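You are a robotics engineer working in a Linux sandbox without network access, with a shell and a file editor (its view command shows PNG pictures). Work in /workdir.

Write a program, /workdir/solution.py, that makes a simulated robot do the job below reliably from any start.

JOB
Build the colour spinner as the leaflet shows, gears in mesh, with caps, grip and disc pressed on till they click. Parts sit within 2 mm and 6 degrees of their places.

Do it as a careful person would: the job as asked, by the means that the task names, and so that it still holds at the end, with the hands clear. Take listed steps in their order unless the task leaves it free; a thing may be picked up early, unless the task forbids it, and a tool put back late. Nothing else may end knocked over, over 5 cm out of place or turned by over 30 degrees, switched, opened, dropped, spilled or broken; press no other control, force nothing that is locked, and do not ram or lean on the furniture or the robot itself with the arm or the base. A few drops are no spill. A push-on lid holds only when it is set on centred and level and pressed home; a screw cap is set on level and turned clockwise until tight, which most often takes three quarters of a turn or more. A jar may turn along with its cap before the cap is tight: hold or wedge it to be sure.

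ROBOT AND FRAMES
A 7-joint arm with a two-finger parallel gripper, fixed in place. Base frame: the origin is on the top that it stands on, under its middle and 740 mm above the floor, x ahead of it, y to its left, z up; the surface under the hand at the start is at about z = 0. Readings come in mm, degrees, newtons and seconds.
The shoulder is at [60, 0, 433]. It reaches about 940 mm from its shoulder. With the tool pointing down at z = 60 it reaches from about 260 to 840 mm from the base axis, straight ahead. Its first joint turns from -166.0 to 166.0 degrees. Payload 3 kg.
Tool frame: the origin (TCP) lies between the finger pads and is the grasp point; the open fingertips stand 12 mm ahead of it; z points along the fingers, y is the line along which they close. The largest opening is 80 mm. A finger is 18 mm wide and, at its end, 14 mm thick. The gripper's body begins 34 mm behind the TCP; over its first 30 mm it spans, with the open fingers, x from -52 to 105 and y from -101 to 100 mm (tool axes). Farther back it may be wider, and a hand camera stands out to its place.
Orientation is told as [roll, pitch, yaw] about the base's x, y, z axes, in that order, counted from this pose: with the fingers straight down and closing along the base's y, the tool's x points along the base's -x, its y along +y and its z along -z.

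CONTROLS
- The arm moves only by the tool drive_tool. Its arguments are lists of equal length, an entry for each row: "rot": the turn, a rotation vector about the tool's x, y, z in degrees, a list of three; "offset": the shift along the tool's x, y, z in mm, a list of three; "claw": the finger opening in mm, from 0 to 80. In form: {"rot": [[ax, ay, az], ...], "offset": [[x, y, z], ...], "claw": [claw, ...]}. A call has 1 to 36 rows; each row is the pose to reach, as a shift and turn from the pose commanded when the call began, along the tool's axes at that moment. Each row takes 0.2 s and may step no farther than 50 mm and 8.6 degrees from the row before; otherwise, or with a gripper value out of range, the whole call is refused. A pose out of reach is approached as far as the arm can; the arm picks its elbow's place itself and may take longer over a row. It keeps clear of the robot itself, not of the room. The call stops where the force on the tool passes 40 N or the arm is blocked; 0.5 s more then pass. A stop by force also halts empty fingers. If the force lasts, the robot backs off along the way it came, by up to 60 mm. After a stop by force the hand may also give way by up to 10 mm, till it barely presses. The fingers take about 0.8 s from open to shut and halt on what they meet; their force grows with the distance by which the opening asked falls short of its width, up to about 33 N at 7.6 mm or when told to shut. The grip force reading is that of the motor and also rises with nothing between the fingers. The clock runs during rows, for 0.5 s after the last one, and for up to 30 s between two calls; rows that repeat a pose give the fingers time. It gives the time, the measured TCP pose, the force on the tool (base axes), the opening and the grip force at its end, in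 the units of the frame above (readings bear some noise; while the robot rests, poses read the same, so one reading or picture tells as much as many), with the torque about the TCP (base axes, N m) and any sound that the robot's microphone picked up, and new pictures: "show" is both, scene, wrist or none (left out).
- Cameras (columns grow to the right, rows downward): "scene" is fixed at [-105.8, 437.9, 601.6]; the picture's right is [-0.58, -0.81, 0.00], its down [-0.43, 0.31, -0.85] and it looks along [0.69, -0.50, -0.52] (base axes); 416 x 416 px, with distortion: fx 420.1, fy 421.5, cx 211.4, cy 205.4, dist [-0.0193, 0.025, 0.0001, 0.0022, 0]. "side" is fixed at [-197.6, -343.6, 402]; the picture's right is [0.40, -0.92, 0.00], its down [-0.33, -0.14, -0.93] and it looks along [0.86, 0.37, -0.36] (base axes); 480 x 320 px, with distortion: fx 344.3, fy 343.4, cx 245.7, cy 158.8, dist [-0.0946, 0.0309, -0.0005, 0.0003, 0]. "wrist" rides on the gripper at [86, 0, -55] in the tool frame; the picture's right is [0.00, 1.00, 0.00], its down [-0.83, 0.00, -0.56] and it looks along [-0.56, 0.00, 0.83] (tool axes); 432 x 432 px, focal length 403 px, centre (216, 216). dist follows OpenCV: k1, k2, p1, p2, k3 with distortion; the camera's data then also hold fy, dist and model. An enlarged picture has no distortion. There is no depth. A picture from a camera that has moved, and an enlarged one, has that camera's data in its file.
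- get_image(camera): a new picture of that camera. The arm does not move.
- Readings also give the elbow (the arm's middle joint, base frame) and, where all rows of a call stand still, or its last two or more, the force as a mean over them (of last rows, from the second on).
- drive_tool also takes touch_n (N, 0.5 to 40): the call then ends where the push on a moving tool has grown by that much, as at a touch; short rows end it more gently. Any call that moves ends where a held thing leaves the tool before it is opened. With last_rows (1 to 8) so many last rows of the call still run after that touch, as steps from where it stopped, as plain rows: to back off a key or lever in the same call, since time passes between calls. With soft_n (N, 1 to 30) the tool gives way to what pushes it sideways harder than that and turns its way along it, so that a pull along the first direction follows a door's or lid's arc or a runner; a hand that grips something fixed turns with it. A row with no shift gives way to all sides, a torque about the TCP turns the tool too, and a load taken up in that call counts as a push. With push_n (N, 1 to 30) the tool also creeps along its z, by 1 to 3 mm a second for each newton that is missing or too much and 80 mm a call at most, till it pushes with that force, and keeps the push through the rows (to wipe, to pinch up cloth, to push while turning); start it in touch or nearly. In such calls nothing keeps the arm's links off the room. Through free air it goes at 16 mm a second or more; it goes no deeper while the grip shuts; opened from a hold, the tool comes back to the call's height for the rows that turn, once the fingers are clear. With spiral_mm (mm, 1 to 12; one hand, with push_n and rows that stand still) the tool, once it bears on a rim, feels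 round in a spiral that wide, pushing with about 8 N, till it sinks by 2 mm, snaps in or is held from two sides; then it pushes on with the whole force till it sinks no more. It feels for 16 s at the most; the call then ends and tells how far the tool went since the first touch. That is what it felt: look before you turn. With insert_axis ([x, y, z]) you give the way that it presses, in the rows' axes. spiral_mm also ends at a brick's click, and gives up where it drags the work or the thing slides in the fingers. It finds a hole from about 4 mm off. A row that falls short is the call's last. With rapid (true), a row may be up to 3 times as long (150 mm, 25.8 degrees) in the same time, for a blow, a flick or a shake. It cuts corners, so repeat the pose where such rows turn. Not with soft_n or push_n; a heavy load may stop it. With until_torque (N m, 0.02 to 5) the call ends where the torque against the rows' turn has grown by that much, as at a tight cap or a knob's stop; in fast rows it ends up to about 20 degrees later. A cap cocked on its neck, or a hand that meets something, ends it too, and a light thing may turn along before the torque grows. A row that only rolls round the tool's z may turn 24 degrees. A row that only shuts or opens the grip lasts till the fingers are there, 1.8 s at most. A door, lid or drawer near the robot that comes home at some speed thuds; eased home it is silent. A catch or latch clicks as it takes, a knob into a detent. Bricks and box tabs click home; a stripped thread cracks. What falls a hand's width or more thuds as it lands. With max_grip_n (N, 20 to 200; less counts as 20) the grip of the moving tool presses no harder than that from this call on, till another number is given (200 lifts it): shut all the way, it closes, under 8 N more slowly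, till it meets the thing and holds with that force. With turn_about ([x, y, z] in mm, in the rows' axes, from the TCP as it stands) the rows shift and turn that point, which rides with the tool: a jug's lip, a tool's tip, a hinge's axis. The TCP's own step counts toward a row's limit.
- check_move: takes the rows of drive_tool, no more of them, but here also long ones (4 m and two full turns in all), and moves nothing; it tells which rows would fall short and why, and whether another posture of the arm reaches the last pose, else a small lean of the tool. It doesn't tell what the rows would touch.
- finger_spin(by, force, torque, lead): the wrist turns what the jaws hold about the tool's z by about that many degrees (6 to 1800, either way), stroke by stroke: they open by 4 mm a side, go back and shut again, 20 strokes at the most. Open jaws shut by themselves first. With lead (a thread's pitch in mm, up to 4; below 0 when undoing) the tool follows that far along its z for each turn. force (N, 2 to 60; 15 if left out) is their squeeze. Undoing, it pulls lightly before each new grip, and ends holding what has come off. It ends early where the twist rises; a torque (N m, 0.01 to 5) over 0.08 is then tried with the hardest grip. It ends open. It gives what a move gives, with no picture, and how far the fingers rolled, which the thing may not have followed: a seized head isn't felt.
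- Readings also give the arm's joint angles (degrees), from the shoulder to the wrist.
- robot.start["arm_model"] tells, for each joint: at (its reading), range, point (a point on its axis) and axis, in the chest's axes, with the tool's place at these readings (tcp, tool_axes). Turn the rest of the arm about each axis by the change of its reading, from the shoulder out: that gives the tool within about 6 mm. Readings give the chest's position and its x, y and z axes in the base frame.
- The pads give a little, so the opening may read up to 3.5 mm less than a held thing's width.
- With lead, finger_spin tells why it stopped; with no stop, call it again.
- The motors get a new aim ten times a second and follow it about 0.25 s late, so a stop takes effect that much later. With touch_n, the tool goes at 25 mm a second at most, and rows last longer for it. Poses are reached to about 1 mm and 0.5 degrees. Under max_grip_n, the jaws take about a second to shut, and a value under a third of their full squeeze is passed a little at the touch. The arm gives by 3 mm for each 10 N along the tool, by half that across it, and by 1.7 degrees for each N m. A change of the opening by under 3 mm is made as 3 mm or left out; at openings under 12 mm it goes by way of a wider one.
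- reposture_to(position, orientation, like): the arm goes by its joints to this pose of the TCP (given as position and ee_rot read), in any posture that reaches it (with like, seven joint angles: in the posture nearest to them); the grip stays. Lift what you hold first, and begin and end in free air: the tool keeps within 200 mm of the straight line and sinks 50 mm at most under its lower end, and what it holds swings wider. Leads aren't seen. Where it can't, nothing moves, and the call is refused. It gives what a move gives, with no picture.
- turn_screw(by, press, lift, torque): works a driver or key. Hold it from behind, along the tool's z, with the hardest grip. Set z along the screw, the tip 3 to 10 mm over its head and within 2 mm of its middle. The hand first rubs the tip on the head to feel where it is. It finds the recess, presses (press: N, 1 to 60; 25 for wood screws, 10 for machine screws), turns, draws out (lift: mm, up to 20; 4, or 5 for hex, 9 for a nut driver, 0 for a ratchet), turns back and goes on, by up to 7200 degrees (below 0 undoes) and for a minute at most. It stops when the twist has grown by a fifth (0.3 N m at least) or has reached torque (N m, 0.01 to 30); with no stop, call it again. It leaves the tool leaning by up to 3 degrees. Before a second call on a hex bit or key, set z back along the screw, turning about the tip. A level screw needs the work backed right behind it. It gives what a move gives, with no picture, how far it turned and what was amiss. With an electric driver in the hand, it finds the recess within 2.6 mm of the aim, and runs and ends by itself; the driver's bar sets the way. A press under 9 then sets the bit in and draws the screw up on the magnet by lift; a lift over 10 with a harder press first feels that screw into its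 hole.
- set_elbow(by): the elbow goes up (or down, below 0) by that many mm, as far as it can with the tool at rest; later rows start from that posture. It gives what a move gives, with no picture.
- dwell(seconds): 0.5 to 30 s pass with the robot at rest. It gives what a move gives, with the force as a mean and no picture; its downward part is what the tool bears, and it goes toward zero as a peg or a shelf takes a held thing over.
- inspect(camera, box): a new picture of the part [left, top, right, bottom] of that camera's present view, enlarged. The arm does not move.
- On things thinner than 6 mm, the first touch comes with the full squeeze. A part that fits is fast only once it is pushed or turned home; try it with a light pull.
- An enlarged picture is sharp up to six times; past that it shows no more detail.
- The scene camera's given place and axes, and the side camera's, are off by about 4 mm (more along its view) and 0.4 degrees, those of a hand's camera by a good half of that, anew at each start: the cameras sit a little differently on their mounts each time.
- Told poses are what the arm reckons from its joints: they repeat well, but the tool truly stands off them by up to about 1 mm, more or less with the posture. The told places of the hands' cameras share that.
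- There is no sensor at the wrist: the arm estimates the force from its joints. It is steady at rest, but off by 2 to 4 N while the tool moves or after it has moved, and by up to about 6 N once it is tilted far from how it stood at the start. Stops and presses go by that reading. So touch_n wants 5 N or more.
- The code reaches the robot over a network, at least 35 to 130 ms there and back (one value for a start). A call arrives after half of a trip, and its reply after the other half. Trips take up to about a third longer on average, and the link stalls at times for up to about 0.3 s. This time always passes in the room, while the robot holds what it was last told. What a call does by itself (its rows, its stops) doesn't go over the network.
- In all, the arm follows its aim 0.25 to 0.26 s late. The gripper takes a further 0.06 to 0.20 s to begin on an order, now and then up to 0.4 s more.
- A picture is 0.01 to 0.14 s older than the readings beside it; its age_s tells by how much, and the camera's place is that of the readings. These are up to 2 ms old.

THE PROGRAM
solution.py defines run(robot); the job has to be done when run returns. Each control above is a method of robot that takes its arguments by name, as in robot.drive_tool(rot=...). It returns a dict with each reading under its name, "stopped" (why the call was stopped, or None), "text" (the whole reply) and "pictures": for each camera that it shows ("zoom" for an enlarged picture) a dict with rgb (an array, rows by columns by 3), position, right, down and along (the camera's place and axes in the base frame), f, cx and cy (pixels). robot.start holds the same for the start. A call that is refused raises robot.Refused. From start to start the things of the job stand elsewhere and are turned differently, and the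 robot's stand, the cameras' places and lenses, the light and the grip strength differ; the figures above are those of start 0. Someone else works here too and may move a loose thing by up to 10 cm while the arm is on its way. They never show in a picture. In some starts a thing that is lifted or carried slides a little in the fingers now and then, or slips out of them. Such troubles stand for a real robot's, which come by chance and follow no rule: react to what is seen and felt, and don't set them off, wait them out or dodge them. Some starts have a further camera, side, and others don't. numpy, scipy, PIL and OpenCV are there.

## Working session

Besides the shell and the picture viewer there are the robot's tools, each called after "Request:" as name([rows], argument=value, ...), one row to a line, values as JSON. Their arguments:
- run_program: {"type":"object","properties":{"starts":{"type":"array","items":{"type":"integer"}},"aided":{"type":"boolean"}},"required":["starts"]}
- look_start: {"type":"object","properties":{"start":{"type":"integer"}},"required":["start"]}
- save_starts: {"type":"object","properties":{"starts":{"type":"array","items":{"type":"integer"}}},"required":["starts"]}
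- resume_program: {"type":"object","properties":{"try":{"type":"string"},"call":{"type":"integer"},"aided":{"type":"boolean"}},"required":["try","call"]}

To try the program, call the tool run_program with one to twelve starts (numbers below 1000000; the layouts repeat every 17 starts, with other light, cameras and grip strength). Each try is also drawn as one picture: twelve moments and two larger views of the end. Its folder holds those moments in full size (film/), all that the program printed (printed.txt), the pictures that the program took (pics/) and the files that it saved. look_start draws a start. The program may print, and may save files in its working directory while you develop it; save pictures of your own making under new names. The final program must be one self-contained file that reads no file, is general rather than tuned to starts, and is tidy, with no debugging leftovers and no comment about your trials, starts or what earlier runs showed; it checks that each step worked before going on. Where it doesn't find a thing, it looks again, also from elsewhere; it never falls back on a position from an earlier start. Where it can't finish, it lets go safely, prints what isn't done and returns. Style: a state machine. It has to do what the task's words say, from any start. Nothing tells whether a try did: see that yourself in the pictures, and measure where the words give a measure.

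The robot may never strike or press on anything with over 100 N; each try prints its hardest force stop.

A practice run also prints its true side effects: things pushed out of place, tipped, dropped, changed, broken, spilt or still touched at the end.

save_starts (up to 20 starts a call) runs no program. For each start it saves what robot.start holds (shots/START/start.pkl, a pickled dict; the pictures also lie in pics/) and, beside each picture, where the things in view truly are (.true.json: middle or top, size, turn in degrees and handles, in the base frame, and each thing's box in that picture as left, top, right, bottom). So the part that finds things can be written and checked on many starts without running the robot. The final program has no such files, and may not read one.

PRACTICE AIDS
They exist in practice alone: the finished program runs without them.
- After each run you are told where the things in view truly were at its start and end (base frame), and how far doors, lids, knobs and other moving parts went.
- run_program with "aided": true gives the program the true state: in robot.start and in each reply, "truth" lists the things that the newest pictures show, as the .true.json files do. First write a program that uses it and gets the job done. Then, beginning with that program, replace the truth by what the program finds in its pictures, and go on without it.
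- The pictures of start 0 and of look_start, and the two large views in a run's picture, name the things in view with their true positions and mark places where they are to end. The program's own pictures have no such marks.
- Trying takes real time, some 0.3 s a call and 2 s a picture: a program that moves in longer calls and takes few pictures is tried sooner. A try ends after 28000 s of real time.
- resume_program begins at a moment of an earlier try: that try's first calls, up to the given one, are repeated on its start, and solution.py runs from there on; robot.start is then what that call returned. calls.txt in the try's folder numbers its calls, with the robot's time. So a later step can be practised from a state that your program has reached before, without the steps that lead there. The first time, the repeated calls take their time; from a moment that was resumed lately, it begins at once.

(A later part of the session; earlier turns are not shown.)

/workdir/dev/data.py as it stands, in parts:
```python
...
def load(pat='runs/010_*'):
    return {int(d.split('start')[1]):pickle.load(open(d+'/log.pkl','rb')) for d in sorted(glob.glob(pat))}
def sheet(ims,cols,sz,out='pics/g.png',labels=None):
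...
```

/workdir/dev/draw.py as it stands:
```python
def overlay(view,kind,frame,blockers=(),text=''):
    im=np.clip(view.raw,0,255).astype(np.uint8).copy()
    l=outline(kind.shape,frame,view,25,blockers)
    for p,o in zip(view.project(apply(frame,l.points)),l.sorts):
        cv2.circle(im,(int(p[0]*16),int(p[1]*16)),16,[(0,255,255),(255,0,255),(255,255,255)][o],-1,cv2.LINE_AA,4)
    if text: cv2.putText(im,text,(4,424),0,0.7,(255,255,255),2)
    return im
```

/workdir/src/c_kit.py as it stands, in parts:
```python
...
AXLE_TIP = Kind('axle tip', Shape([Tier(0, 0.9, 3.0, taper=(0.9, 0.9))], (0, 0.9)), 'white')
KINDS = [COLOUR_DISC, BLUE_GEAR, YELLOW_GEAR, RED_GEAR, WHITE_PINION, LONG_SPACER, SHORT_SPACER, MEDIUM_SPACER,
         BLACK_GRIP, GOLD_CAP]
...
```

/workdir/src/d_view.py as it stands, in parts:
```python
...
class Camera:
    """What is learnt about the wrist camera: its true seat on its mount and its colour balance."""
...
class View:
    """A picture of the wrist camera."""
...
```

Request:
run_program(starts=[1,2,3,5,6,7], aided=true)

```text
start 1: the program ran to its end; ended at 646 s after 422 calls; force stops 0; side effects: none; picture: runs/015_start1/film.png
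truly, at the start (base frame, mm): gear plate middle [308.0, -393.0, 46.0], turned 135.0 degrees; tall pinion middle [327.0, -580.0, 11.0], turned -55.0 degrees; short spacer middle [617.0, -460.0, 5.0], turned -30.0 degrees; medium spacer middle [205.0, -188.0, 22.0], turned -157.0 degrees; long spacer middle [542.0, -463.0, 27.0], turned -125.0 degrees; double gear middle [494.0, -535.0, 22.0], turned 32.0 degrees; double gear middle [117.0, -216.0, 22.0], turned 135.0 degrees; crank gear middle [187.0, -286.0, 25.0], turned 135.0 degrees; axle cap middle [583.0, -425.0, 7.0], turned -48.0 degrees; axle cap middle [214.0, -478.0, 7.0], turned -174.0 degrees; axle cap middle [210.0, -101.0, 19.0], turned 178.0 degrees; crank grip middle [329.0, -523.0, 8.0], turned 15.0 degrees; colour disc middle [455.0, -401.0, 18.0], turned 135.0 degrees; colour spinner leaflet middle [28.0, -511.0, 133.0], turned 129.0 degrees; gear project board middle [336.0, -364.0, 10.0], turned 135.0 degrees; mug middle [-304.0, -495.0, 48.0], turned -175.0 degrees
truly, at the end (base frame, mm): gear plate middle [307.0, -391.0, 46.0], turned 135.0 degrees; tall pinion middle [343.0, -428.0, 48.0], turned -26.0 degrees; medium spacer middle [295.0, -379.0, 32.0], turned -176.0 degrees; long spacer middle [271.0, -354.0, 37.0], turned -54.0 degrees; double gear middle [319.0, -404.0, 42.0], turned 34.0 degrees; double gear middle [295.0, -379.0, 52.0], turned 164.0 degrees; crank gear middle [271.0, -355.0, 65.0], turned 135.0 degrees; axle cap middle [295.0, -379.0, 68.0], turned -31.0 degrees; axle cap middle [319.0, -404.0, 58.0], turned -126.0 degrees; axle cap middle [271.0, -354.0, 78.0], turned 166.0 degrees; crank grip middle [479.0, -515.0, 20.0], turned 106.0 degrees; colour disc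 middle [455.0, -401.0, 18.0], turned 135.0 degrees; gear project board middle [336.0, -364.0, 10.0], turned 135.0 degrees; colour spinner leaflet middle [28.0, -511.0, 133.0], turned 129.0 degrees
Not done: crank grip on the crank gear; colour disc on the tall pinion

start 2: the program ran to its end; ended at 1934 s after 1481 calls; force stops 0; side effects: none; picture: runs/015_start2/film.png
truly, at the start (base frame, mm): gear plate middle [392.0, 308.0, 46.0], turned -135.0 degrees; tall pinion middle [494.0, 378.0, 38.0], turned -132.0 degrees; short spacer middle [453.0, 544.0, 17.0], turned 32.0 degrees; medium spacer middle [213.0, 196.0, 22.0], turned -68.0 degrees; long spacer middle [472.0, 627.0, 15.0], turned 14.0 degrees; double gear middle [528.0, 475.0, 22.0], turned 56.0 degrees; double gear middle [216.0, 117.0, 22.0], turned -135.0 degrees; crank gear middle [287.0, 82.0, 19.0], turned -147.0 degrees; axle cap middle [435.0, 592.0, 7.0], turned 40.0 degrees; axle cap middle [337.0, 428.0, 19.0], turned -171.0 degrees; axle cap middle [139.0, 226.0, 19.0], turned 140.0 degrees; crank grip middle [307.0, 239.0, 19.0], turned -32.0 degrees; colour disc middle [401.0, 455.0, 18.0], turned -135.0 degrees; gear project board middle [364.0, 336.0, 10.0], turned -135.0 degrees
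truly, at the end (base frame, mm): gear plate middle [391.0, 307.0, 46.0], turned -135.0 degrees; tall pinion middle [428.0, 344.0, 48.0], turned -163.0 degrees; short spacer middle [403.0, 319.0, 27.0], turned 97.0 degrees; medium spacer middle [379.0, 295.0, 32.0], turned -28.0 degrees; long spacer middle [355.0, 270.0, 37.0], turned 73.0 degrees; double gear middle [404.0, 319.0, 42.0], turned 90.0 degrees; double gear middle [379.0, 295.0, 52.0], turned -126.0 degrees; crank gear middle [355.0, 270.0, 65.0], turned -137.0 degrees; axle cap middle [379.0, 295.0, 68.0], turned 82.0 degrees; axle cap middle [404.0, 319.0, 58.0], turned -147.0 degrees; axle cap middle [139.0, 226.0, 19.0], turned 140.0 degrees; crank grip middle [307.0, 239.0, 19.0], turned -32.0 degrees; colour disc middle [401.0, 455.0, 18.0], turned -135.0 degrees; gear project board middle [364.0, 336.0, 10.0], turned -135.0 degrees
Not done: axle cap on axle D; crank grip on the crank gear; colour disc on the tall pinion

start 3: the program ran to its end; ended at 578 s after 458 calls; force stops 0; side effects: none; picture: runs/015_start3/film.png
truly, at the start (base frame, mm): gear plate middle [343.0, -357.0, 46.0], turned 135.0 degrees; tall pinion middle [409.0, -265.0, 38.0], turned 50.0 degrees; short spacer middle [607.0, -439.0, 17.0], turned -96.0 degrees; medium spacer middle [194.0, -227.0, 22.0], turned 90.0 degrees; long spacer middle [509.0, -472.0, 27.0], turned 61.0 degrees; double gear middle [545.0, -561.0, 22.0], turned -173.0 degrees; double gear middle [152.0, -180.0, 22.0], turned 135.0 degrees; crank gear middle [106.0, -252.0, 13.0], turned 109.0 degrees; axle cap middle [660.0, -436.0, 7.0], turned -21.0 degrees; axle cap middle [186.0, -365.0, 7.0], turned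 -43.0 degrees; axle cap middle [262.0, -24.0, 7.0], turned 170.0 degrees; crank grip middle [259.0, -289.0, 20.0], turned -99.0 degrees; colour disc middle [490.0, -366.0, 18.0], turned 135.0 degrees; colour spinner leaflet middle [216.0, -604.0, 133.0], turned 135.0 degrees; gear project board middle [371.0, -329.0, 10.0], turned 135.0 degrees
truly, at the end (base frame, mm): gear plate middle [342.0, -356.0, 46.0], turned 135.0 degrees; tall pinion middle [379.0, -393.0, 48.0], turned 51.0 degrees; medium spacer middle [330.0, -344.0, 32.0], turned 150.0 degrees; long spacer middle [306.0, -320.0, 37.0], turned 122.0 degrees; double gear middle [354.0, -368.0, 42.0], turned -175.0 degrees; double gear middle [330.0, -344.0, 52.0], turned 131.0 degrees; crank gear middle [306.0, -320.0, 65.0], turned 137.0 degrees; axle cap middle [330.0, -344.0, 68.0], turned -3.0 degrees; axle cap middle [354.0, -369.0, 58.0], turned -19.0 degrees; axle cap middle [305.0, -320.0, 78.0], turned 169.0 degrees; crank grip middle [292.0, -308.0, 75.0], turned -1.0 degrees; colour disc middle [379.0, -393.0, 72.0], turned 135.0 degrees; gear project board middle [371.0, -329.0, 10.0], turned 135.0 degrees; colour spinner leaflet middle [216.0, -604.0, 133.0], turned 135.0 degrees
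The colour spinner is built.

start 5: the program ran to its end; ended at 672 s after 516 calls; force stops 0; side effects: none; picture: runs/015_start5/film.png
truly, at the start (base frame, mm): gear plate middle [495.0, -60.0, 46.0], turned -180.0 degrees; tall pinion middle [646.0, -142.0, 26.0], turned 55.0 degrees; short spacer middle [740.0, 115.0, 5.0], turned -105.0 degrees; medium spacer middle [270.0, 0.0, 22.0], turned -52.0 degrees; long spacer middle [695.0, 105.0, 15.0], turned 75.0 degrees; double gear middle [729.0, -10.0, 22.0], turned 157.0 degrees; double gear middle [235.0, -70.0, 22.0], turned -180.0 degrees; crank gear middle [326.0, -113.0, 25.0], turned 130.0 degrees; axle cap middle [660.0, 41.0, 19.0], turned -165.0 degrees; axle cap middle [553.0, 55.0, 19.0], turned 30.0 degrees; axle cap middle [212.0, 65.0, 19.0], turned 92.0 degrees; crank grip middle [385.0, -9.0, 20.0], turned 95.0 degrees; colour disc middle [605.0, 38.0, 18.0], turned -180.0 degrees; colour spinner leaflet middle [531.0, -337.0, 133.0], turned -172.0 degrees; gear project board middle [495.0, -20.0, 10.0], turned -180.0 degrees
truly, at the end (base frame, mm): gear plate middle [493.0, -60.0, 46.0], turned 180.0 degrees; tall pinion middle [545.0, -60.0, 48.0], turned 54.0 degrees; short spacer middle [510.0, -60.0, 27.0], turned -70.0 degrees; medium spacer middle [476.0, -60.0, 32.0], turned -10.0 degrees; long spacer middle [442.0, -60.0, 37.0], turned 135.0 degrees; double gear middle [511.0, -60.0, 42.0], turned 172.0 degrees; double gear middle [476.0, -60.0, 52.0], turned -180.0 degrees; crank gear middle [442.0, -60.0, 65.0], turned -178.0 degrees; axle cap middle [476.0, -60.0, 68.0], turned -165.0 degrees; axle cap middle [511.0, -60.0, 58.0], turned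 47.0 degrees; axle cap middle [442.0, -60.0, 78.0], turned 98.0 degrees; crank grip middle [424.0, -61.0, 75.0], turned 73.0 degrees; colour disc middle [545.0, -60.0, 72.0], turned -180.0 degrees; gear project board middle [495.0, -20.0, 10.0], turned -180.0 degrees; colour spinner leaflet middle [531.0, -337.0, 133.0], turned -172.0 degrees
The colour spinner is built.

start 6: the program ran to its end; ended at 551 s after 444 calls; force stops 0; side effects: none; picture: runs/015_start6/film.png
truly, at the start (base frame, mm): gear plate middle [495.0, -60.0, 46.0], turned -180.0 degrees; tall pinion middle [631.0, -100.0, 38.0], turned 59.0 degrees; short spacer middle [712.0, 117.0, 5.0], turned -158.0 degrees; medium spacer middle [308.0, -17.0, 22.0], turned -64.0 degrees; long spacer middle [668.0, 74.0, 27.0], turned 113.0 degrees; double gear middle [782.0, -45.0, 22.0], turned 138.0 degrees; double gear middle [235.0, -70.0, 22.0], turned -180.0 degrees; crank gear middle [288.0, -162.0, 13.0], turned 41.0 degrees; axle cap middle [657.0, 111.0, 7.0], turned -106.0 degrees; axle cap middle [380.0, 6.0, 19.0], turned 6.0 degrees; axle cap middle [249.0, 2.0, 19.0], turned 46.0 degrees; crank grip middle [466.0, 58.0, 20.0], turned -82.0 degrees; colour disc middle [605.0, 38.0, 18.0], turned -180.0 degrees; gear project board middle [495.0, -20.0, 10.0], turned -180.0 degrees; colour spinner leaflet middle [598.0, -344.0, 133.0], turned -178.0 degrees
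truly, at the end (base frame, mm): gear plate middle [490.0, -60.0, 46.0], turned 180.0 degrees; tall pinion middle [541.0, -61.0, 48.0], turned 59.0 degrees; short spacer middle [507.0, -61.0, 27.0], turned -69.0 degrees; medium spacer middle [472.0, -60.0, 32.0], turned 2.0 degrees; long spacer middle [438.0, -60.0, 37.0], turned -176.0 degrees; double gear middle [507.0, -61.0, 42.0], turned 171.0 degrees; double gear middle [473.0, -60.0, 52.0], turned -176.0 degrees; crank gear middle [438.0, -60.0, 65.0], turned 178.0 degrees; axle cap middle [472.0, -60.0, 68.0], turned -89.0 degrees; axle cap middle [507.0, -60.0, 58.0], turned 29.0 degrees; axle cap middle [438.0, -60.0, 78.0], turned 64.0 degrees; crank grip middle [420.0, -60.0, 75.0], turned -69.0 degrees; colour disc middle [541.0, -61.0, 72.0], turned -179.0 degrees; gear project board middle [495.0, -20.0, 10.0], turned -180.0 degrees; colour spinner leaflet middle [598.0, -344.0, 133.0], turned -178.0 degrees
The colour spinner is built.

start 7: the program ran to its end; ended at 889 s after 588 calls; force stops 0; side effects: none; picture: runs/015_start7/film.png
truly, at the start (base frame, mm): gear plate middle [428.0, 272.0, 46.0], turned -135.0 degrees; tall pinion middle [605.0, 312.0, 26.0], turned -168.0 degrees; short spacer middle [523.0, 579.0, 5.0], turned 145.0 degrees; medium spacer middle [251.0, 176.0, 22.0], turned 167.0 degrees; long spacer middle [481.0, 552.0, 15.0], turned 65.0 degrees; double gear middle [608.0, 508.0, 22.0], turned 172.0 degrees; double gear middle [251.0, 81.0, 22.0], turned -135.0 degrees; crank gear middle [346.0, 115.0, 25.0], turned -19.0 degrees; axle cap middle [532.0, 443.0, 19.0], turned -70.0 degrees; axle cap middle [420.0, 135.0, 7.0], turned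 84.0 degrees; axle cap middle [198.0, 132.0, 19.0], turned -150.0 degrees; crank grip middle [247.0, 245.0, 20.0], turned 174.0 degrees; colour disc middle [436.0, 419.0, 18.0], turned -135.0 degrees; gear project board middle [400.0, 301.0, 10.0], turned -135.0 degrees; colour spinner leaflet middle [692.0, 127.0, 133.0], turned -145.0 degrees
truly, at the end (base frame, mm): gear plate middle [427.0, 272.0, 46.0], turned -135.0 degrees; tall pinion middle [463.0, 308.0, 48.0], turned 157.0 degrees; medium spacer middle [415.0, 260.0, 32.0], turned 174.0 degrees; long spacer middle [390.0, 235.0, 37.0], turned 125.0 degrees; double gear middle [439.0, 284.0, 42.0], turned -164.0 degrees; double gear middle [415.0, 260.0, 52.0], turned -126.0 degrees; crank gear middle [390.0, 235.0, 65.0], turned -137.0 degrees; axle cap middle [415.0, 260.0, 68.0], turned -52.0 degrees; axle cap middle [439.0, 284.0, 59.0], turned 107.0 degrees; axle cap middle [390.0, 235.0, 79.0], turned -125.0 degrees; crank grip middle [247.0, 244.0, 20.0], turned -121.0 degrees; colour disc middle [436.0, 419.0, 18.0], turned -135.0 degrees; gear project board middle [400.0, 301.0, 10.0], turned -135.0 degrees; colour spinner leaflet middle [692.0, 127.0, 133.0], turned -145.0 degrees
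Not done: crank grip on the crank gear; colour disc on the tall pinion
```

```bash
cd /workdir; dev/an.py 15
```

```text
015_start6 #444 t550 cpu81 ku_......agcccciv_:::agcDagccipv_:F
    tall pinionA| v14 held tall pinion q0.48 moved [-0.3 0.2 0.5] turned [-0.3 -0.3 0. ] truth-fit [-1. 0.2 -0.8] 0.4s
    tall pinionA| #80 {push_n: 10, spiral_mm: 4} t91 [542.7, -60.2, 62.2] F [0.7, -1.5, 0.0] op 13.3 the tool went since the first touch: [-4.3, -0.4, -0.1] | stopped i
    tall pinionA| plate moved 4.10 -0.10 0.01deg
015_start7 #588 t889 cpu238 ku_...aaaLS_....:::aLS_aLS_aLS_aLS_aLS_aLS_aLS_aLS_aLS_aLS_aLS_aLS_aF
015_start5 #516 t672 cpu112 fku_.....aLS_..::agcD:agcDaaaaagcLS_agccDaagccipv_:F
    crank gearD| v40 held crank gear q0.62 moved [-0.5 -0.3 5.2] turned [ 0.1 -0.7 0. ] truth-fit [-0.6 0.6 -0.1] 0.6s
    crank gripr| v58 held crank grip q0.66 moved [ 2.8 -0.4 -1.3] turned [0. 2.2 0.1] truth-fit [ 0.1 -3.4 -2.4] 0.2s
    crank gripr| #419 {} t551 [394.0, 43.7, 72.8] F [3.0, 0.9, 1.4] op 0.0 stopped in row 15: the held thing left the tool; the commanded pose is now the measured one
    crank gripr| TRAVEL FAILED [394.2 43.6 73.1] y97 p59 r-0 at [394.5 43.4 72.8] y96 p59 r-0 [107.7, 75.9, -48.3, 143.5, 32.8, 37.1, -70.5]
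    crank gripr| NO ROUTE
    crank gripr| TRAVEL FAILED [475.3 45.8 84. ] y-135 p-0 r0 at [509.2 68.4 74. ] y-145 p-36 r-1 [-3.9, 43.2, 16.1, 115.0, -27.0, 61.1, -181.9]
015_start2 #1481 t1934 cpu134 fku_.......:aLS_aLS_:aLS_aLS_aLS_aLS_aLS_aLS_aLS_aLS_aLS_aLS_aLS_aLS_aF
    tall pinionA| #82 {push_n: 10, spiral_mm: 4} t93 [429.5, 344.6, 61.5] F [-0.3, -0.1, 0.4] op 13.3 the tool went since the first touch: [-0.4, -1.0, -38.3] | stopped
    crank gearD| v37 held crank gear q0.62 moved [ 0. -0.1 -0.6] turned [-1.7 4.9 -0.1] truth-fit [-1.1 -1.1 0.7] 0.6s
    axle capC| NO ROUTE
    axle capC| TRAVEL FAILED [384.7 290.1 255.4] y-125 p34 r0 at [236.3 245.4 211.4] y-125 p-11 r-0 [57.0, -8.4, -2.9, 166.7, -0.8, 32.6, -180.2]
    axle capC| NO ROUTE
    axle capC| TRAVEL FAILED [642.1 339.2 255.4] y25 p34 r0 at [287. -98.2 256.6] y25 p34 r-0 [8.5, -16.9, -20.8, 164.3, -28.0, 64.1, -15.2]
    axle capD| plan grasp None 4.9s
    axle capD| NO ROUTE
    axle capD| TRAVEL FAILED [384.6 290.2 255.4] y-125 p34 r0 at [236.4 245.3 211.5] y-126 p-11 r-0 [68.6, -8.8, -15.7, 166.8, -4.7, 32.3, -177.0]
    axle capD| NO ROUTE
    axle capD| TRAVEL FAILED [642. 339.3 255.4] y25 p34 r0 at [286.7 -97.8 255.7] y25 p34 r-0 [-3.9, -16.1, -7.6, 164.7, -24.2, 62.4, -18.6]
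015_start1 #422 t646 cpu202 fku_agagcD.......:::agcDaLS_aLS_aaa!F
    tall pinionA| v15 held tall pinion q0.39 none truth-fit [0.3 0.2 0.2] 0.4s
    crank gripr| plan grasp None 24.0s
    crank gripr| plan grasp None 23.9s
    crank gripr| plan grasp None 25.1s
015_start3 #458 t578 cpu95 ku_.......:::agccccDagcccD::F
    crank gripr| NO ROUTE
    crank gripr| TRAVEL FAILED [ 403.3 -262.5 74.2] y-179 p-35 r0 at [ 394.8 -211.8 67.7] y91 p55 r-0 [-33.2, 37.1, 15.5, 143.6, -109.8, 63.5, -4.0]
```

```bash
cd /workdir; grep -E "loose crank grip" runs/015_start7/log.txt | cut -c1-150 | head -12; echo; grep -A14 -m1 "> SET_DOWN" <(sed -n '/crank grip on/,$p' runs/015_start1/log.txt) | cut -c1-150;  grep -E "crank grip q" runs/015_start1/log.txt | cut -c1-150; cat dev/draw.py dev/data.py dev/lib.py
```

```text
   v9 loose crank grip q0.87 [ 149.2 -119.5   19.5] tilt90.0 spin104.0 truth-fit [-0.8 -0.1 -0.1] 0.7s
   v61 loose crank grip q0.00 [ 145.7 -107.     8.2] tilt0.0 spin135.1 truth-fit [-0.8 -1.1 -0.1] 0.3s
   v62 loose crank grip q0.46 [ -2.3 -39.9  28. ] tilt80.0 spin90.1 truth-fit [-161.   -50.1  -10.6] 0.7s
   v63 loose crank grip q0.55 [87.  26.9 29.5] tilt90.0 spin-180.0 truth-fit [-145.    44.4  -10.1] 0.6s
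   v64 loose crank grip q0.42 [-25.4 -39.7  29.5] tilt90.0 spin89.7 truth-fit [-177.6  -66.1  -10.1] 0.8s
   v65 loose crank grip q0.41 [93.4 21.1 28.7] tilt89.9 spin90.0 truth-fit [-136.3   60.8   -9.3] 0.5s
   v66 loose crank grip q0.88 [ 150.2 -117.8   19.5] tilt90.1 spin104.2 truth-fit [ 0.3  0.3 -0.1] 0.5s
   v67 loose crank grip q0.00 [ 147.5 -106.8    8.2] tilt0.0 spin135.1 truth-fit [ 0.3  0.3 -0.1] 0.4s
   v68 loose crank grip q0.47 [ -7.1 -38.   17.6] tilt79.9 spin90.1 truth-fit [-165.7  -52.1   -0.1] 0.8s
   v69 loose crank grip q0.49 [-30.4 -38.   17.9] tilt80.0 spin90.1 truth-fit [-182.2  -68.6   -0.5] 0.8s
   v70 loose crank grip q0.56 [86.7 27.  29.5] tilt89.9 spin-179.8 truth-fit [-145.2   44.2  -10.1] 0.6s
   v71 loose crank grip q0.41 [93.8 21.8 29. ] tilt89.1 spin88.9 truth-fit [-136.3   61.7   -9.8] 0.4s

> SET_DOWN #378 t494 cpu75 
   #380 drive {'touch_n': 6} t498 [471.8, -519.5, 27.6] F [1.2, -0.5, -0.3] op 13.9 
> APPROACH #383 t501 cpu75 crank grip on the crank gear
   plan grasp [ 481.4 -516.5   27.8] y16 p-30 r0 c105 0.5s
   v58 loose crank grip q0.00 [-211.7  -35.3    8.6] tilt0.0 spin-134.7 truth-fit [-2.7  1.4 -0.1] 0.3s
> LOST #388 t510 cpu76 
> SEARCH #388 t510 cpu76 
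   #389 set_e {'by': 150} t513 [454.5, -524.3, 76.2] F [1.4, -0.9, -0.8] op 26.9 out of reach, approached as far as the arm can: row 1
   v59 loose crank grip q0.54 [-33.6 -38.3  29.5] tilt89.8 spin89.9 truth-fit [ 128.4 -119.4   -9.7] 0.6s
   v60 loose crank grip q0.53 [-84.2 -38.2  29.5] tilt89.8 spin90.0 truth-fit [ 92.9 -83.3  -9.7] 0.6s
   v61 loose crank grip q0.43 [-5.1 27.3 32.3] tilt105.1 spin176.2 truth-fit [179.8 -93.2  -9.5] 0.8s
> NEXT_STEP #396 t517 cpu78 
> APPROACH #396 t517 cpu78 crank grip on the crank gear
   plan grasp [ 360.4 -385.9   35.9] y45 p35 r-0 c239 12.7s
   #397 set_e {'by': 150} t533 [529.9, -508.5, 254.9] F [-0.1, -0.6, -1.7] op 79.7 out of reach, approached as far as the arm can: row 1
   v6 loose crank grip q0.77 [-111.6   65.8    7.5] tilt90.0 spin60.7 truth-fit [-0.7 -2.6  0.3] 0.8s
   v56 loose crank grip q0.72 [-115.    66.3    7.5] tilt90.0 spin60.6 truth-fit [-1.6 -0.9  0.4] 0.5s
   v57 held crank grip q0.80 moved [-0.3 -0.2 -0. ] turned [ 0.1  0.3 -0.5] truth-fit [-1.3 -1.2 -0. ] 0.2s
   v58 loose crank grip q0.00 [-211.7  -35.3    8.6] tilt0.0 spin-134.7 truth-fit [-2.7  1.4 -0.1] 0.3s
   v59 loose crank grip q0.54 [-33.6 -38.3  29.5] tilt89.8 spin89.9 truth-fit [ 128.4 -119.4   -9.7] 0.6s
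   v60 loose crank grip q0.53 [-84.2 -38.2  29.5] tilt89.8 spin90.0 truth-fit [ 92.9 -83.3  -9.7] 0.6s
   v61 loose crank grip q0.43 [-5.1 27.3 32.3] tilt105.1 spin176.2 truth-fit [179.8 -93.2  -9.5] 0.8s
   v62 loose crank grip q0.43 [-21.  -30.1  22.9] tilt94.2 spin179.8 truth-fit [ 127.1 -122.5   -2.3] 0.6s
   v63 loose crank grip q0.56 [ 41.3 -37.5  20.8] tilt95.6 spin88.8 truth-fit [ 181.7 -172.3    0.1] 0.8s
   v64 loose crank grip q0.70 [ 74.4 -37.   29.5] tilt90.0 spin90.3 truth-fit [ 205.1 -195.3   -9.7] 0.6s
   v65 loose crank grip q0.45 [ 77.1 -40.2  29.5] tilt89.9 spin89.7 truth-fit [ 204.9 -199.5   -9.7] 0.4s
   v66 loose crank grip q0.70 [ 84.2 -25.5  29.5] tilt90.0 spin179.7 truth-fit [ 204.3 -194.    -9.7] 0.5s
   v67 loose crank grip q0.69 [ 83.8 -22.8  29.5] tilt90.0 spin179.0 truth-fit [ 206.  -191.8   -9.7] 0.5s
def overlay(view,kind,frame,blockers=(),text=''):
    im=np.clip(view.raw,0,255).astype(np.uint8).copy()
    l=outline(kind.shape,frame,view,25,blockers)
    for p,o in zip(view.project(apply(frame,l.points)),l.sorts):
        cv2.circle(im,(int(p[0]*16),int(p[1]*16)),16,[(0,255,255),(255,0,255),(255,255,255)][o],-1,cv2.LINE_AA,4)
    if text: cv2.putText(im,text,(4,424),0,0.7,(255,255,255),2)
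    return im
import pickle,glob,numpy as np,cv2
def load(pat='runs/010_*'):
    return {int(d.split('start')[1]):pickle.load(open(d+'/log.pkl','rb')) for d in sorted(glob.glob(pat))}
def sheet(ims,cols,sz,out='pics/g.png',labels=None):
    L=[]
    for n,i in enumerate(ims):
        h,w=i.shape[:2]; k=sz/max(h,w); i=cv2.resize(np.clip(i,0,255).astype(np.uint8),None,fx=k,fy=k,interpolation=cv2.INTER_AREA if k<1 else cv2.INTER_CUBIC)
        if i.ndim==2: i=np.dstack([i]*3)
        c=np.zeros((sz,sz,3),np.uint8); c[:min(sz,i.shape[0]),:min(sz,i.shape[1])]=i[:sz,:sz,::-1]
        if labels: cv2.putText(c,str(labels[n]),(3,12),0,0.4,(0,255,255),1)
        L.append(c)
    while len(L)%cols: L.append(L[0]*0)
    cv2.imwrite(out,np.vstack([np.hstack(L[r:r+cols]) for r in range(0,len(L),cols)]))
import sys,glob,os
for _f in sorted(glob.glob('/workdir/src/*.py')):
    exec(compile(open(_f).read(),_f,'exec'))
sys.path.insert(0,'/workdir/dev')
from data import *
np.set_printoptions(precision=2,suppress=True,linewidth=170)
```

```bash
cd /workdir; cat > dev/views.py <<'EOF'
exec(open('/workdir/dev/lib.py').read()); exec(open('/workdir/dev/draw.py').read())
import pickle
KN={k.name:k for k in KINDS+[AXLE_TIP]}
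def run_views(d): return pickle.load(open(glob.glob('/workdir/runs/'+d+'*')[0]+'/views.pkl','rb'))
def mkview(r):
    c=Camera(); c.seat=r['seat']; c.gains=r['gains']
    v=View.__new__(View); v.told=r['told']; v.camera=c; v.raw=r['raw'].astype(np.float32); v.f=r['f']; v.centre=r['centre']; v.size=np.array(v.raw.shape[1::-1]); return v
def show(specs,cols=4,sz=300,plain=False):
    ims=[];lab=[]
    for s in specs:
        d,ns=s.split(':'); D=run_views(d)
        for n in ns.split(','):
            r=D['views'][int(n)]; v=mkview(r)
            ims.append(v.raw if r['frame'] is None or plain else overlay(v,KN[r['kind']],r['frame'])); lab.append('%s v%s %s %.2f'%(d[4:],n,r['tag'],r['q']))
    sheet(ims,cols,sz,labels=lab)
if __name__=='__main__' and len(sys.argv)>1 and ':' in sys.argv[1]: show([a for a in sys.argv[1:] if ':' in a],plain='-p' in sys.argv)
EOF
python3 dev/views.py 015_start1:58,59,64,66,15 015_start7:61,63 015_start6:14; grep -E "axle cap q" runs/015_start2/log.txt | cut -c1-130 | sed -n '1,22p'
```

```text
   v5 loose axle cap q0.81 [-231.2 -171.2   -0. ] tilt0.0 spin135.2 truth-fit [-1.9 -1.3 -0. ] 0.6s
   v6 loose axle cap q0.85 [ -46.4 -124.5   12. ] tilt0.0 spin135.3 truth-fit [-1.7 -1.8 -0. ] 0.7s
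   v11 loose axle cap q0.73 [ 236.9 -119.9   12. ] tilt0.0 spin135.4 truth-fit [-2.  -0.9 -0. ] 0.7s
   v40 loose axle cap q0.82 [ -45.2 -124.3   11.9] tilt0.0 spin134.0 truth-fit [-0.5 -1.3  0. ] 0.3s
   v41 held axle cap q0.79 moved [-1.2  0.1  0.8] turned [-0.1  0.2 -0. ] truth-fit [-1.3 -1.2  0.8] 0.2s
   v43 upright axle cap q0.85 [-17.1   0.1  50.9] tilt0.1 spin157.8 truth-fit [-0.6 -1.4  0.1] 0.2s
   v44 loose axle cap q0.00 [ 236.1 -118.7   12. ] tilt0.0 spin135.3 truth-fit [-2.  -0.9 -0. ] 0.3s
   v45 loose axle cap q0.84 [ 236.2 -119.9   12. ] tilt0.0 spin136.2 truth-fit [-1.1 -1.7 -0. ] 0.4s
   v46 loose axle cap q0.00 [ 236.2 -119.9   12. ] tilt0.0 spin135.3 truth-fit [-1.1 -1.7 -0. ] 0.3s
   v47 loose axle cap q0.46 [-393.7  181.3    7. ] tilt90.0 spin16.5 truth-fit [-361.8  141.2   -0.7] 0.5s
   v48 loose axle cap q0.79 [-230.9 -172.3   -0.1] tilt0.0 spin135.4 truth-fit [-0.4 -1.4  0. ] 0.3s
   v49 held axle cap q0.79 moved [-1.   0.   0.3] turned [-0.1  0.1  0. ] truth-fit [-1.2 -1.2  1.1] 0.2s
   v51 upright axle cap q0.58 [17.4  0.  60.9] tilt0.2 spin177.4 truth-fit [-0.8 -0.8  0.1] 0.2s
   v52 loose axle cap q0.34 [-384.4  175.5    7. ] tilt90.0 spin-157.8 truth-fit [-387.6 -139.6   50.3] 0.4s
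   v53 loose axle cap q0.82 [ 235.7 -119.6   12. ] tilt0.0 spin136.1 truth-fit [-1.3 -1.9 -0. ] 0.4s
   v54 loose axle cap q0.00 [ 235.7 -119.6   12. ] tilt0.0 spin135.4 truth-fit [-1.3 -1.9 -0. ] 0.3s
   v55 loose axle cap q0.41 [-411.   172.6    7.7] tilt92.6 spin-152.0 truth-fit [-403.9 -160.5   49.8] 0.6s
   v56 loose axle cap q0.84 [ 235.7 -119.7   12. ] tilt0.1 spin135.9 truth-fit [-1.3 -2.  -0. ] 0.4s
   v57 loose axle cap q0.00 [ 235.7 -119.7   12. ] tilt0.0 spin135.4 truth-fit [-1.3 -2.  -0. ] 0.3s
   v58 loose axle cap q0.41 [-399.9  195.2    6.2] tilt85.8 spin22.6 truth-fit [-407.6 -124.9   50.6] 0.5s
   v59 loose axle cap q0.82 [ 236.4 -119.9   12. ] tilt0.1 spin136.2 truth-fit [-0.5 -1.7 -0. ] 0.4s
   v60 loose axle cap q0.00 [ 236.4 -119.9   12. ] tilt0.0 spin135.4 truth-fit [-0.5 -1.7 -0. ] 0.3s
```

View /workdir/pics/g.png

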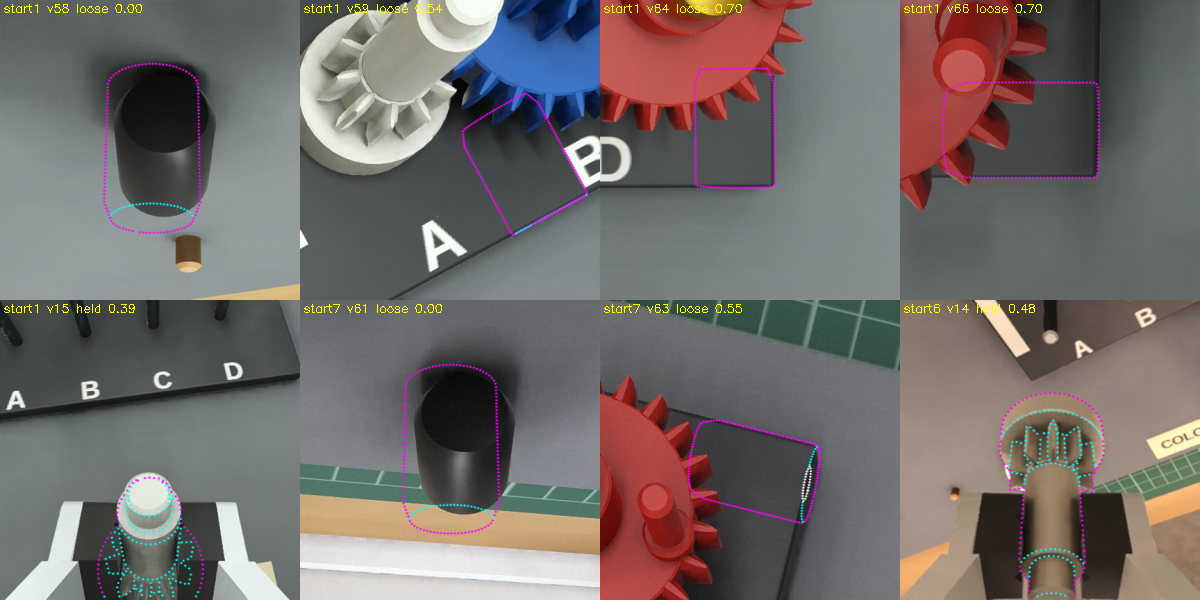

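```bash
cd /workdir; for s in 6 2 1 3 5 7; do echo "== $s"; sed -n '/tall pinion on/,/short spacer on/p' runs/015_start$s/log.txt | grep -E "held|sight|16.0|push|plate moved|upright|fitting" | tail -9 | sed -e "s/drive //; s/'//g; s/  */ /g" | cut -c1-215; done
```

```text
== 6
 v14 held tall pinion q0.48 moved [-0.3 0.2 0.5] turned [-0.3 -0.3 0. ] truth-fit [-1. 0.2 -0.8] 0.4s
 plate moved -0.00 0.52 -0.00deg
 v15 sight axle tip q0.80 True
 plan fitting [547.4 -60.6 63. ] y60 p0 r-0 c0 0.0s
 #79 {touch_n: 16.0} t80 [547.4, -59.7, 100.7] F [-1.7, -0.1, -0.8] op 13.3 stopped in row 4: touch
 #80 {push_n: 10, spiral_mm: 4} t91 [542.7, -60.2, 62.2] F [0.7, -1.5, 0.0] op 13.3 the tool went since the first touch: [-4.3, -0.4, -0.1] | stopped in row 10: it sank and bears again, or is held from two sides; th
 #81 {touch_n: 16.0} t92 [542.7, -60.2, 62.2] F [0.9, -1.5, -0.1] op 13.3 
 plate moved 4.10 -0.10 0.01deg
 v16 upright tall pinion q0.65 [-51.6 0.1 21.3] tilt0.2 spin-157.9 truth-fit [-0.2 0.2 -0.3] 0.3s
== 2
 v13 held tall pinion q0.52 moved [ 0.5 0. -0.4] turned [ 0.1 -0.7 -0. ] truth-fit [-1.2 -0.5 -1. ] 0.4s
 plate moved 0.30 -0.11 -0.00deg
 v14 sight axle tip q0.80 True
 plan fitting [429.8 345.6 61.3] y105 p1 r0 c0 0.0s
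 #81 {touch_n: 16.0} t89 [430.0, 345.5, 99.9] F [-0.8, -0.7, -0.9] op 13.3 stopped in row 4: touch
 #82 {push_n: 10, spiral_mm: 4} t93 [429.5, 344.6, 61.5] F [-0.3, -0.1, 0.4] op 13.3 the tool went since the first touch: [-0.4, -1.0, -38.3] | stopped in row 10: it sank and bears again, or is held from two sides; 
 #83 {touch_n: 16.0} t94 [429.5, 344.6, 61.5] F [-0.7, -0.6, 2.4] op 13.3 
 plate moved 0.25 -0.50 -0.03deg
 v15 upright tall pinion q0.66 [-51.6 0.2 21.8] tilt0.4 spin147.4 truth-fit [-0.4 -1. -0.1] 0.4s
== 1
 plan fitting None 0.0s
 plan fitting [ 344.8 -428.4 61.2] y36 p0 r0 c0 0.0s
 v17 held tall pinion q0.55 moved [ 0.2 -0.2 0.1] turned [-0.2 -0. -0. ] truth-fit [-1.3 0. -0. ] 0.4s
 plate moved -0.37 0.21 -0.00deg
 v18 sight axle tip q0.82 True
 plan fitting [ 345. -428.5 61.3] y36 p0 r-0 c0 0.0s
 #111 {touch_n: 16.0} t138 [344.7, -428.6, 60.7] F [-0.5, -2.1, 2.0] op 13.2 
 plate moved 0.40 -0.04 0.01deg
 v19 upright tall pinion q0.66 [-51.8 -0. 21.6] tilt0.3 spin-119.1 truth-fit [-0.7 -0.5 0.8] 0.4s
== 3
 plan fitting [ 379.4 -394.6 61.8] y15 p0 r0 c0 0.0s
 v20 held tall pinion q0.53 moved [-0.5 0.2 0.8] turned [ 0.6 -0.1 -0. ] truth-fit [-0.3 0.9 0.6] 0.4s
 plate moved -0.02 -0.03 -0.00deg
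 v21 sight axle tip q0.80 True
 plan fitting [ 379. -395. 62.6] y15 p0 r1 c0 0.0s
 #87 {touch_n: 16.0} t99 [379.2, -394.1, 62.1] F [-1.3, 0.0, 1.1] op 13.2 
 plate moved -0.03 0.07 0.14deg
 v22 upright tall pinion q0.67 [-51.4 0.3 21.5] tilt0.3 spin-120.3 truth-fit [-0.2 0.6 0.2] 0.4s
== 5
 plan fitting [547.2 -59.2 62.2] y60 p0 r0 c0 0.0s
 v14 held tall pinion q0.55 moved [ 0.2 -0.3 0.5] turned [-0.1 -0.3 -0. ] truth-fit [-1.2 -0.3 -0.9] 0.4s
 plate moved -0.54 0.42 0.00deg
 v15 sight axle tip q0.78 True
 plan fitting [547.6 -59.3 62.7] y60 p0 r-0 c0 0.0s
 #84 {touch_n: 16.0} t95 [547.4, -58.9, 62.3] F [1.1, 0.2, 2.3] op 13.1 
 plate moved 0.68 -0.52 0.15deg
 v16 upright tall pinion q0.71 [-51.5 0.3 21.7] tilt0.3 spin-161.4 truth-fit [ 0.1 -0.8 -0.3] 0.4s
== 7
 plan fitting [464.6 308.6 61.6] y105 p0 r-0 c0 0.0s
 v14 held tall pinion q0.51 moved [0.1 0.1 0.5] turned [-0.3 -0.8 0. ] truth-fit [-0.4 0.9 -0. ] 0.4s
 plate moved 0.33 0.29 -0.00deg
 v15 sight axle tip q0.79 True
 plan fitting [464.7 308.4 62.1] y105 p1 r-0 c0 0.0s
 #80 {touch_n: 16.0} t88 [465.1, 309.4, 61.9] F [-0.2, 0.9, 2.8] op 13.2 
 plate moved -0.09 -0.77 -0.01deg
 v16 upright tall pinion q0.67 [-51.8 0.1 21.8] tilt0.4 spin147.0 truth-fit [0.8 0.1 0.1] 0.4s
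```

```bash
cd /workdir; f() { sed -e "s/drive //; s/'//g; s/  */ /g; s/truth-fit//" | grep -v -E "touch_n: 8.*[0-9] $|set_e|^>|plate moved|fitting None" | cut -c1-150; }; echo == 5; sed -n '/crank grip on/,/colour disc on/p' runs/015_start5/log.txt | f | head -42; echo == 6;  sed -n '/crank gear on axle/,/axle cap on/p' runs/015_start6/log.txt | f | head -20
```

```text
== 5
 plan grasp [385.6 -7.9 27.5] y-86 p-5 r-0 c206 1.9s
 v57 loose crank grip q0.82 [106.9 -63.9 19.5] tilt90.1 spin94.5  [-0.6 -1.7 -0.6] 0.3s
 plan grasp [387.5 -6.3 27.4] y-85 p-5 r-0 c205 1.8s
 plan setting_down [355.2 6. 27.2] y-85 p-5 r-0 c206 0.5s
 v58 held crank grip q0.66 moved [ 2.8 -0.4 -1.3] turned [0. 2.2 0.1]  [ 0.1 -3.4 -2.4] 0.2s
 plan setting_down [355.8 3.4 27.1] y-85 p-7 r-0 c212 0.3s
 #383 {touch_n: 6} t478 [355.6, 3.5, 27.7] F [0.6, -0.8, 1.8] op 13.8 stopped in row 5: touch
 plan grasp [355.8 2.5 30.6] y94 p-25 r0 c130 1.2s
 v59 loose crank grip q0.54 [130.9 -69.4 19.5] tilt90.0 spin75.0  [-4.7 2.5 -1.7] 0.4s
 plan grasp [359.8 -0.9 28.6] y75 p30 r-0 c220 2.4s
 plan grasp [359.8 -0.9 28.6] y75 p30 r-0 c220 2.3s
 v60 loose crank grip q0.82 [138.6 -73. 19.5] tilt90.0 spin93.7  [-0.7 -0.7 -1.7] 0.3s
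 plan grasp [355.6 0.7 28.7] y104 p-25 r0 c131 1.1s
 plan grasp [355.6 0.7 28.7] y104 p-25 r0 c131 1.1s
 v61 loose crank grip q0.64 [130.6 -69.6 19.5] tilt90.0 spin73.9  [-4.7 2.3 -1.7] 0.3s
 plan grasp [359.9 -0.7 28.6] y74 p30 r0 c220 2.2s
 plan grasp [359.9 -0.7 28.6] y74 p30 r0 c220 2.2s
 v62 loose crank grip q0.81 [138.6 -72.7 19.5] tilt90.0 spin93.7  [-0.6 -0.4 -1.7] 0.3s
 plan grasp [355.6 0.4 28.7] y104 p-25 r0 c131 1.1s
 plan grasp [355.6 0.4 28.7] y104 p-25 r0 c131 1.1s
 v63 loose crank grip q0.81 [138.7 -71.4 19.5] tilt90.0 spin96.6  [-1.1 0.8 -1.6] 0.3s
 plan grasp [356.3 -1.6 30.5] y97 p-25 r0 c127 1.1s
 plan setting_down [394.2 43.6 28.1] y97 p59 r-0 c21 0.1s
 #419 {} t551 [394.0, 43.7, 72.8] F [3.0, 0.9, 1.4] op 0.0 stopped in row 15: the held thing left the tool; the commanded pose is now the measured one
 TRAVEL FAILED [394.2 43.6 73.1] y97 p59 r-0 at [394.5 43.4 72.8] y96 p59 r-0 [107.7, 75.9, -48.3, 143.5, 32.8, 37.1, -70.5]
 v64 loose crank grip q0.85 [ 97. -97.7 19.5] tilt90.0 spin-85.8  [-0.6 -0.1 -0.7] 0.4s
 plan grasp [395.1 56.1 29.5] y94 p60 r-0 c148 0.7s
 v65 loose crank grip q0.81 [ 97. -98.1 19.5] tilt90.0 spin-85.9  [-0.6 -0.5 -0.7] 0.3s
 plan grasp [395.3 54.6 28. ] y94 p55 r0 c154 0.8s
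 plan setting_down [451.2 49.5 29.6] y-146 p-35 r0 c12 0.1s
 v66 held crank grip q0.87 moved [-0.7 -0.4 0.7] turned [-0.7 1.4 0.5]  [-0.8 -0.1 -0.3] 0.2s
 plan setting_down [472.4 49.8 29.6] y-146 p-36 r-1 c5 0.1s
 plan setting_down [472.4 49.8 29.6] y-146 p-36 r-1 c5 0.1s
 v67 held crank grip q0.88 moved [-0.1 0. 0. ] turned [-0. -0.5 0. ]  [-0.4 0. 0. ] 0.2s
 plan setting_down [482.4 49.9 29.6] y-145 p-36 r-1 c5 0.1s
 #447 {touch_n: 6} t587 [482.0, 50.5, 29.5] F [2.6, -1.1, -0.4] op 13.8 
 plan grasp [475.3 45.8 29. ] y-135 p-0 r0 c2 0.5s
 NO ROUTE
 TRAVEL FAILED [475.3 45.8 84. ] y-135 p-0 r0 at [509.2 68.4 74. ] y-145 p-36 r-1 [-3.9, 43.2, 16.1, 115.0, -27.0, 61.1, -181.9]
 plan grasp [475.3 45.8 29. ] y125 p0 r0 c5 0.6s
 v68 loose crank grip q0.83 [ 17.9 -104.9 12. ] tilt0.0 spin179.9  [-0.5 -0.1 -0.5] 0.3s
 plan grasp [475.5 45.1 29.2] y125 p0 r0 c0 0.4s
== 6
 plan grasp [ 290.4 -162.5 24. ] y1 p5 r-0 c13 2.6s
 v37 loose crank gear q0.60 [203.4 101.8 0. ] tilt0.0 spin-139.1  [-0.3 0.3 -1. ] 1.4s
 plan grasp [ 288.9 -162.3 24. ] y1 p5 r-0 c10 2.2s
 plan fitting [439.2 -59.7 75.9] y138 p5 r-0 c6 0.0s
 v38 held crank gear q0.64 moved [-1.1 0.1 1.4] turned [0.6 1.5 0. ]  [ 0.1 -0.3 0.3] 0.6s
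 v39 sight axle tip q0.68 True
 plan fitting [440.6 -61.2 77.4] y108 p4 r1 c1 0.0s
 plan fitting [440.6 -61.2 77.4] y108 p4 r1 c1 0.0s
 v40 held crank gear q0.61 moved [-0. 0. 0.] turned [0.1 0.2 0. ]  [-0.8 -0.1 -0.2] 0.6s
 v41 sight axle tip q0.69 True
 plan fitting [439.7 -60.6 77.4] y-72 p3 r1 c7 0.0s
 plan fitting [439.7 -60.6 77.4] y-72 p3 r1 c7 0.0s
 v42 held crank gear q0.61 moved [-0. 0. 0.] turned [-0.1 -0.1 -0. ]  [-1.2 0. 0.6] 0.6s
 v43 sight axle tip q0.76 True
 plan fitting [440.6 -60.4 77.5] y138 p3 r1 c9 0.0s
 plan fitting [440.6 -60.4 77.5] y138 p3 r1 c9 0.0s
 v44 held crank gear q0.62 moved [ 0.1 -0. -0.1] turned [-0.1 -0.3 -0. ]  [ 0. -0.1 0.4] 0.5s
 v45 sight axle tip q0.72 True
 plan fitting [440.5 -60.8 77.4] y138 p4 r0 c0 0.0s
 #262 {touch_n: 16.0} t331 [439.7, -60.0, 76.6] F [-0.6, -1.3, 1.5] op 16.6 
```

```bash
cd /workdir; python3 dev/views.py 015_start5:57,58,59,60,61,63,64,66
```

```text
(no output)
```

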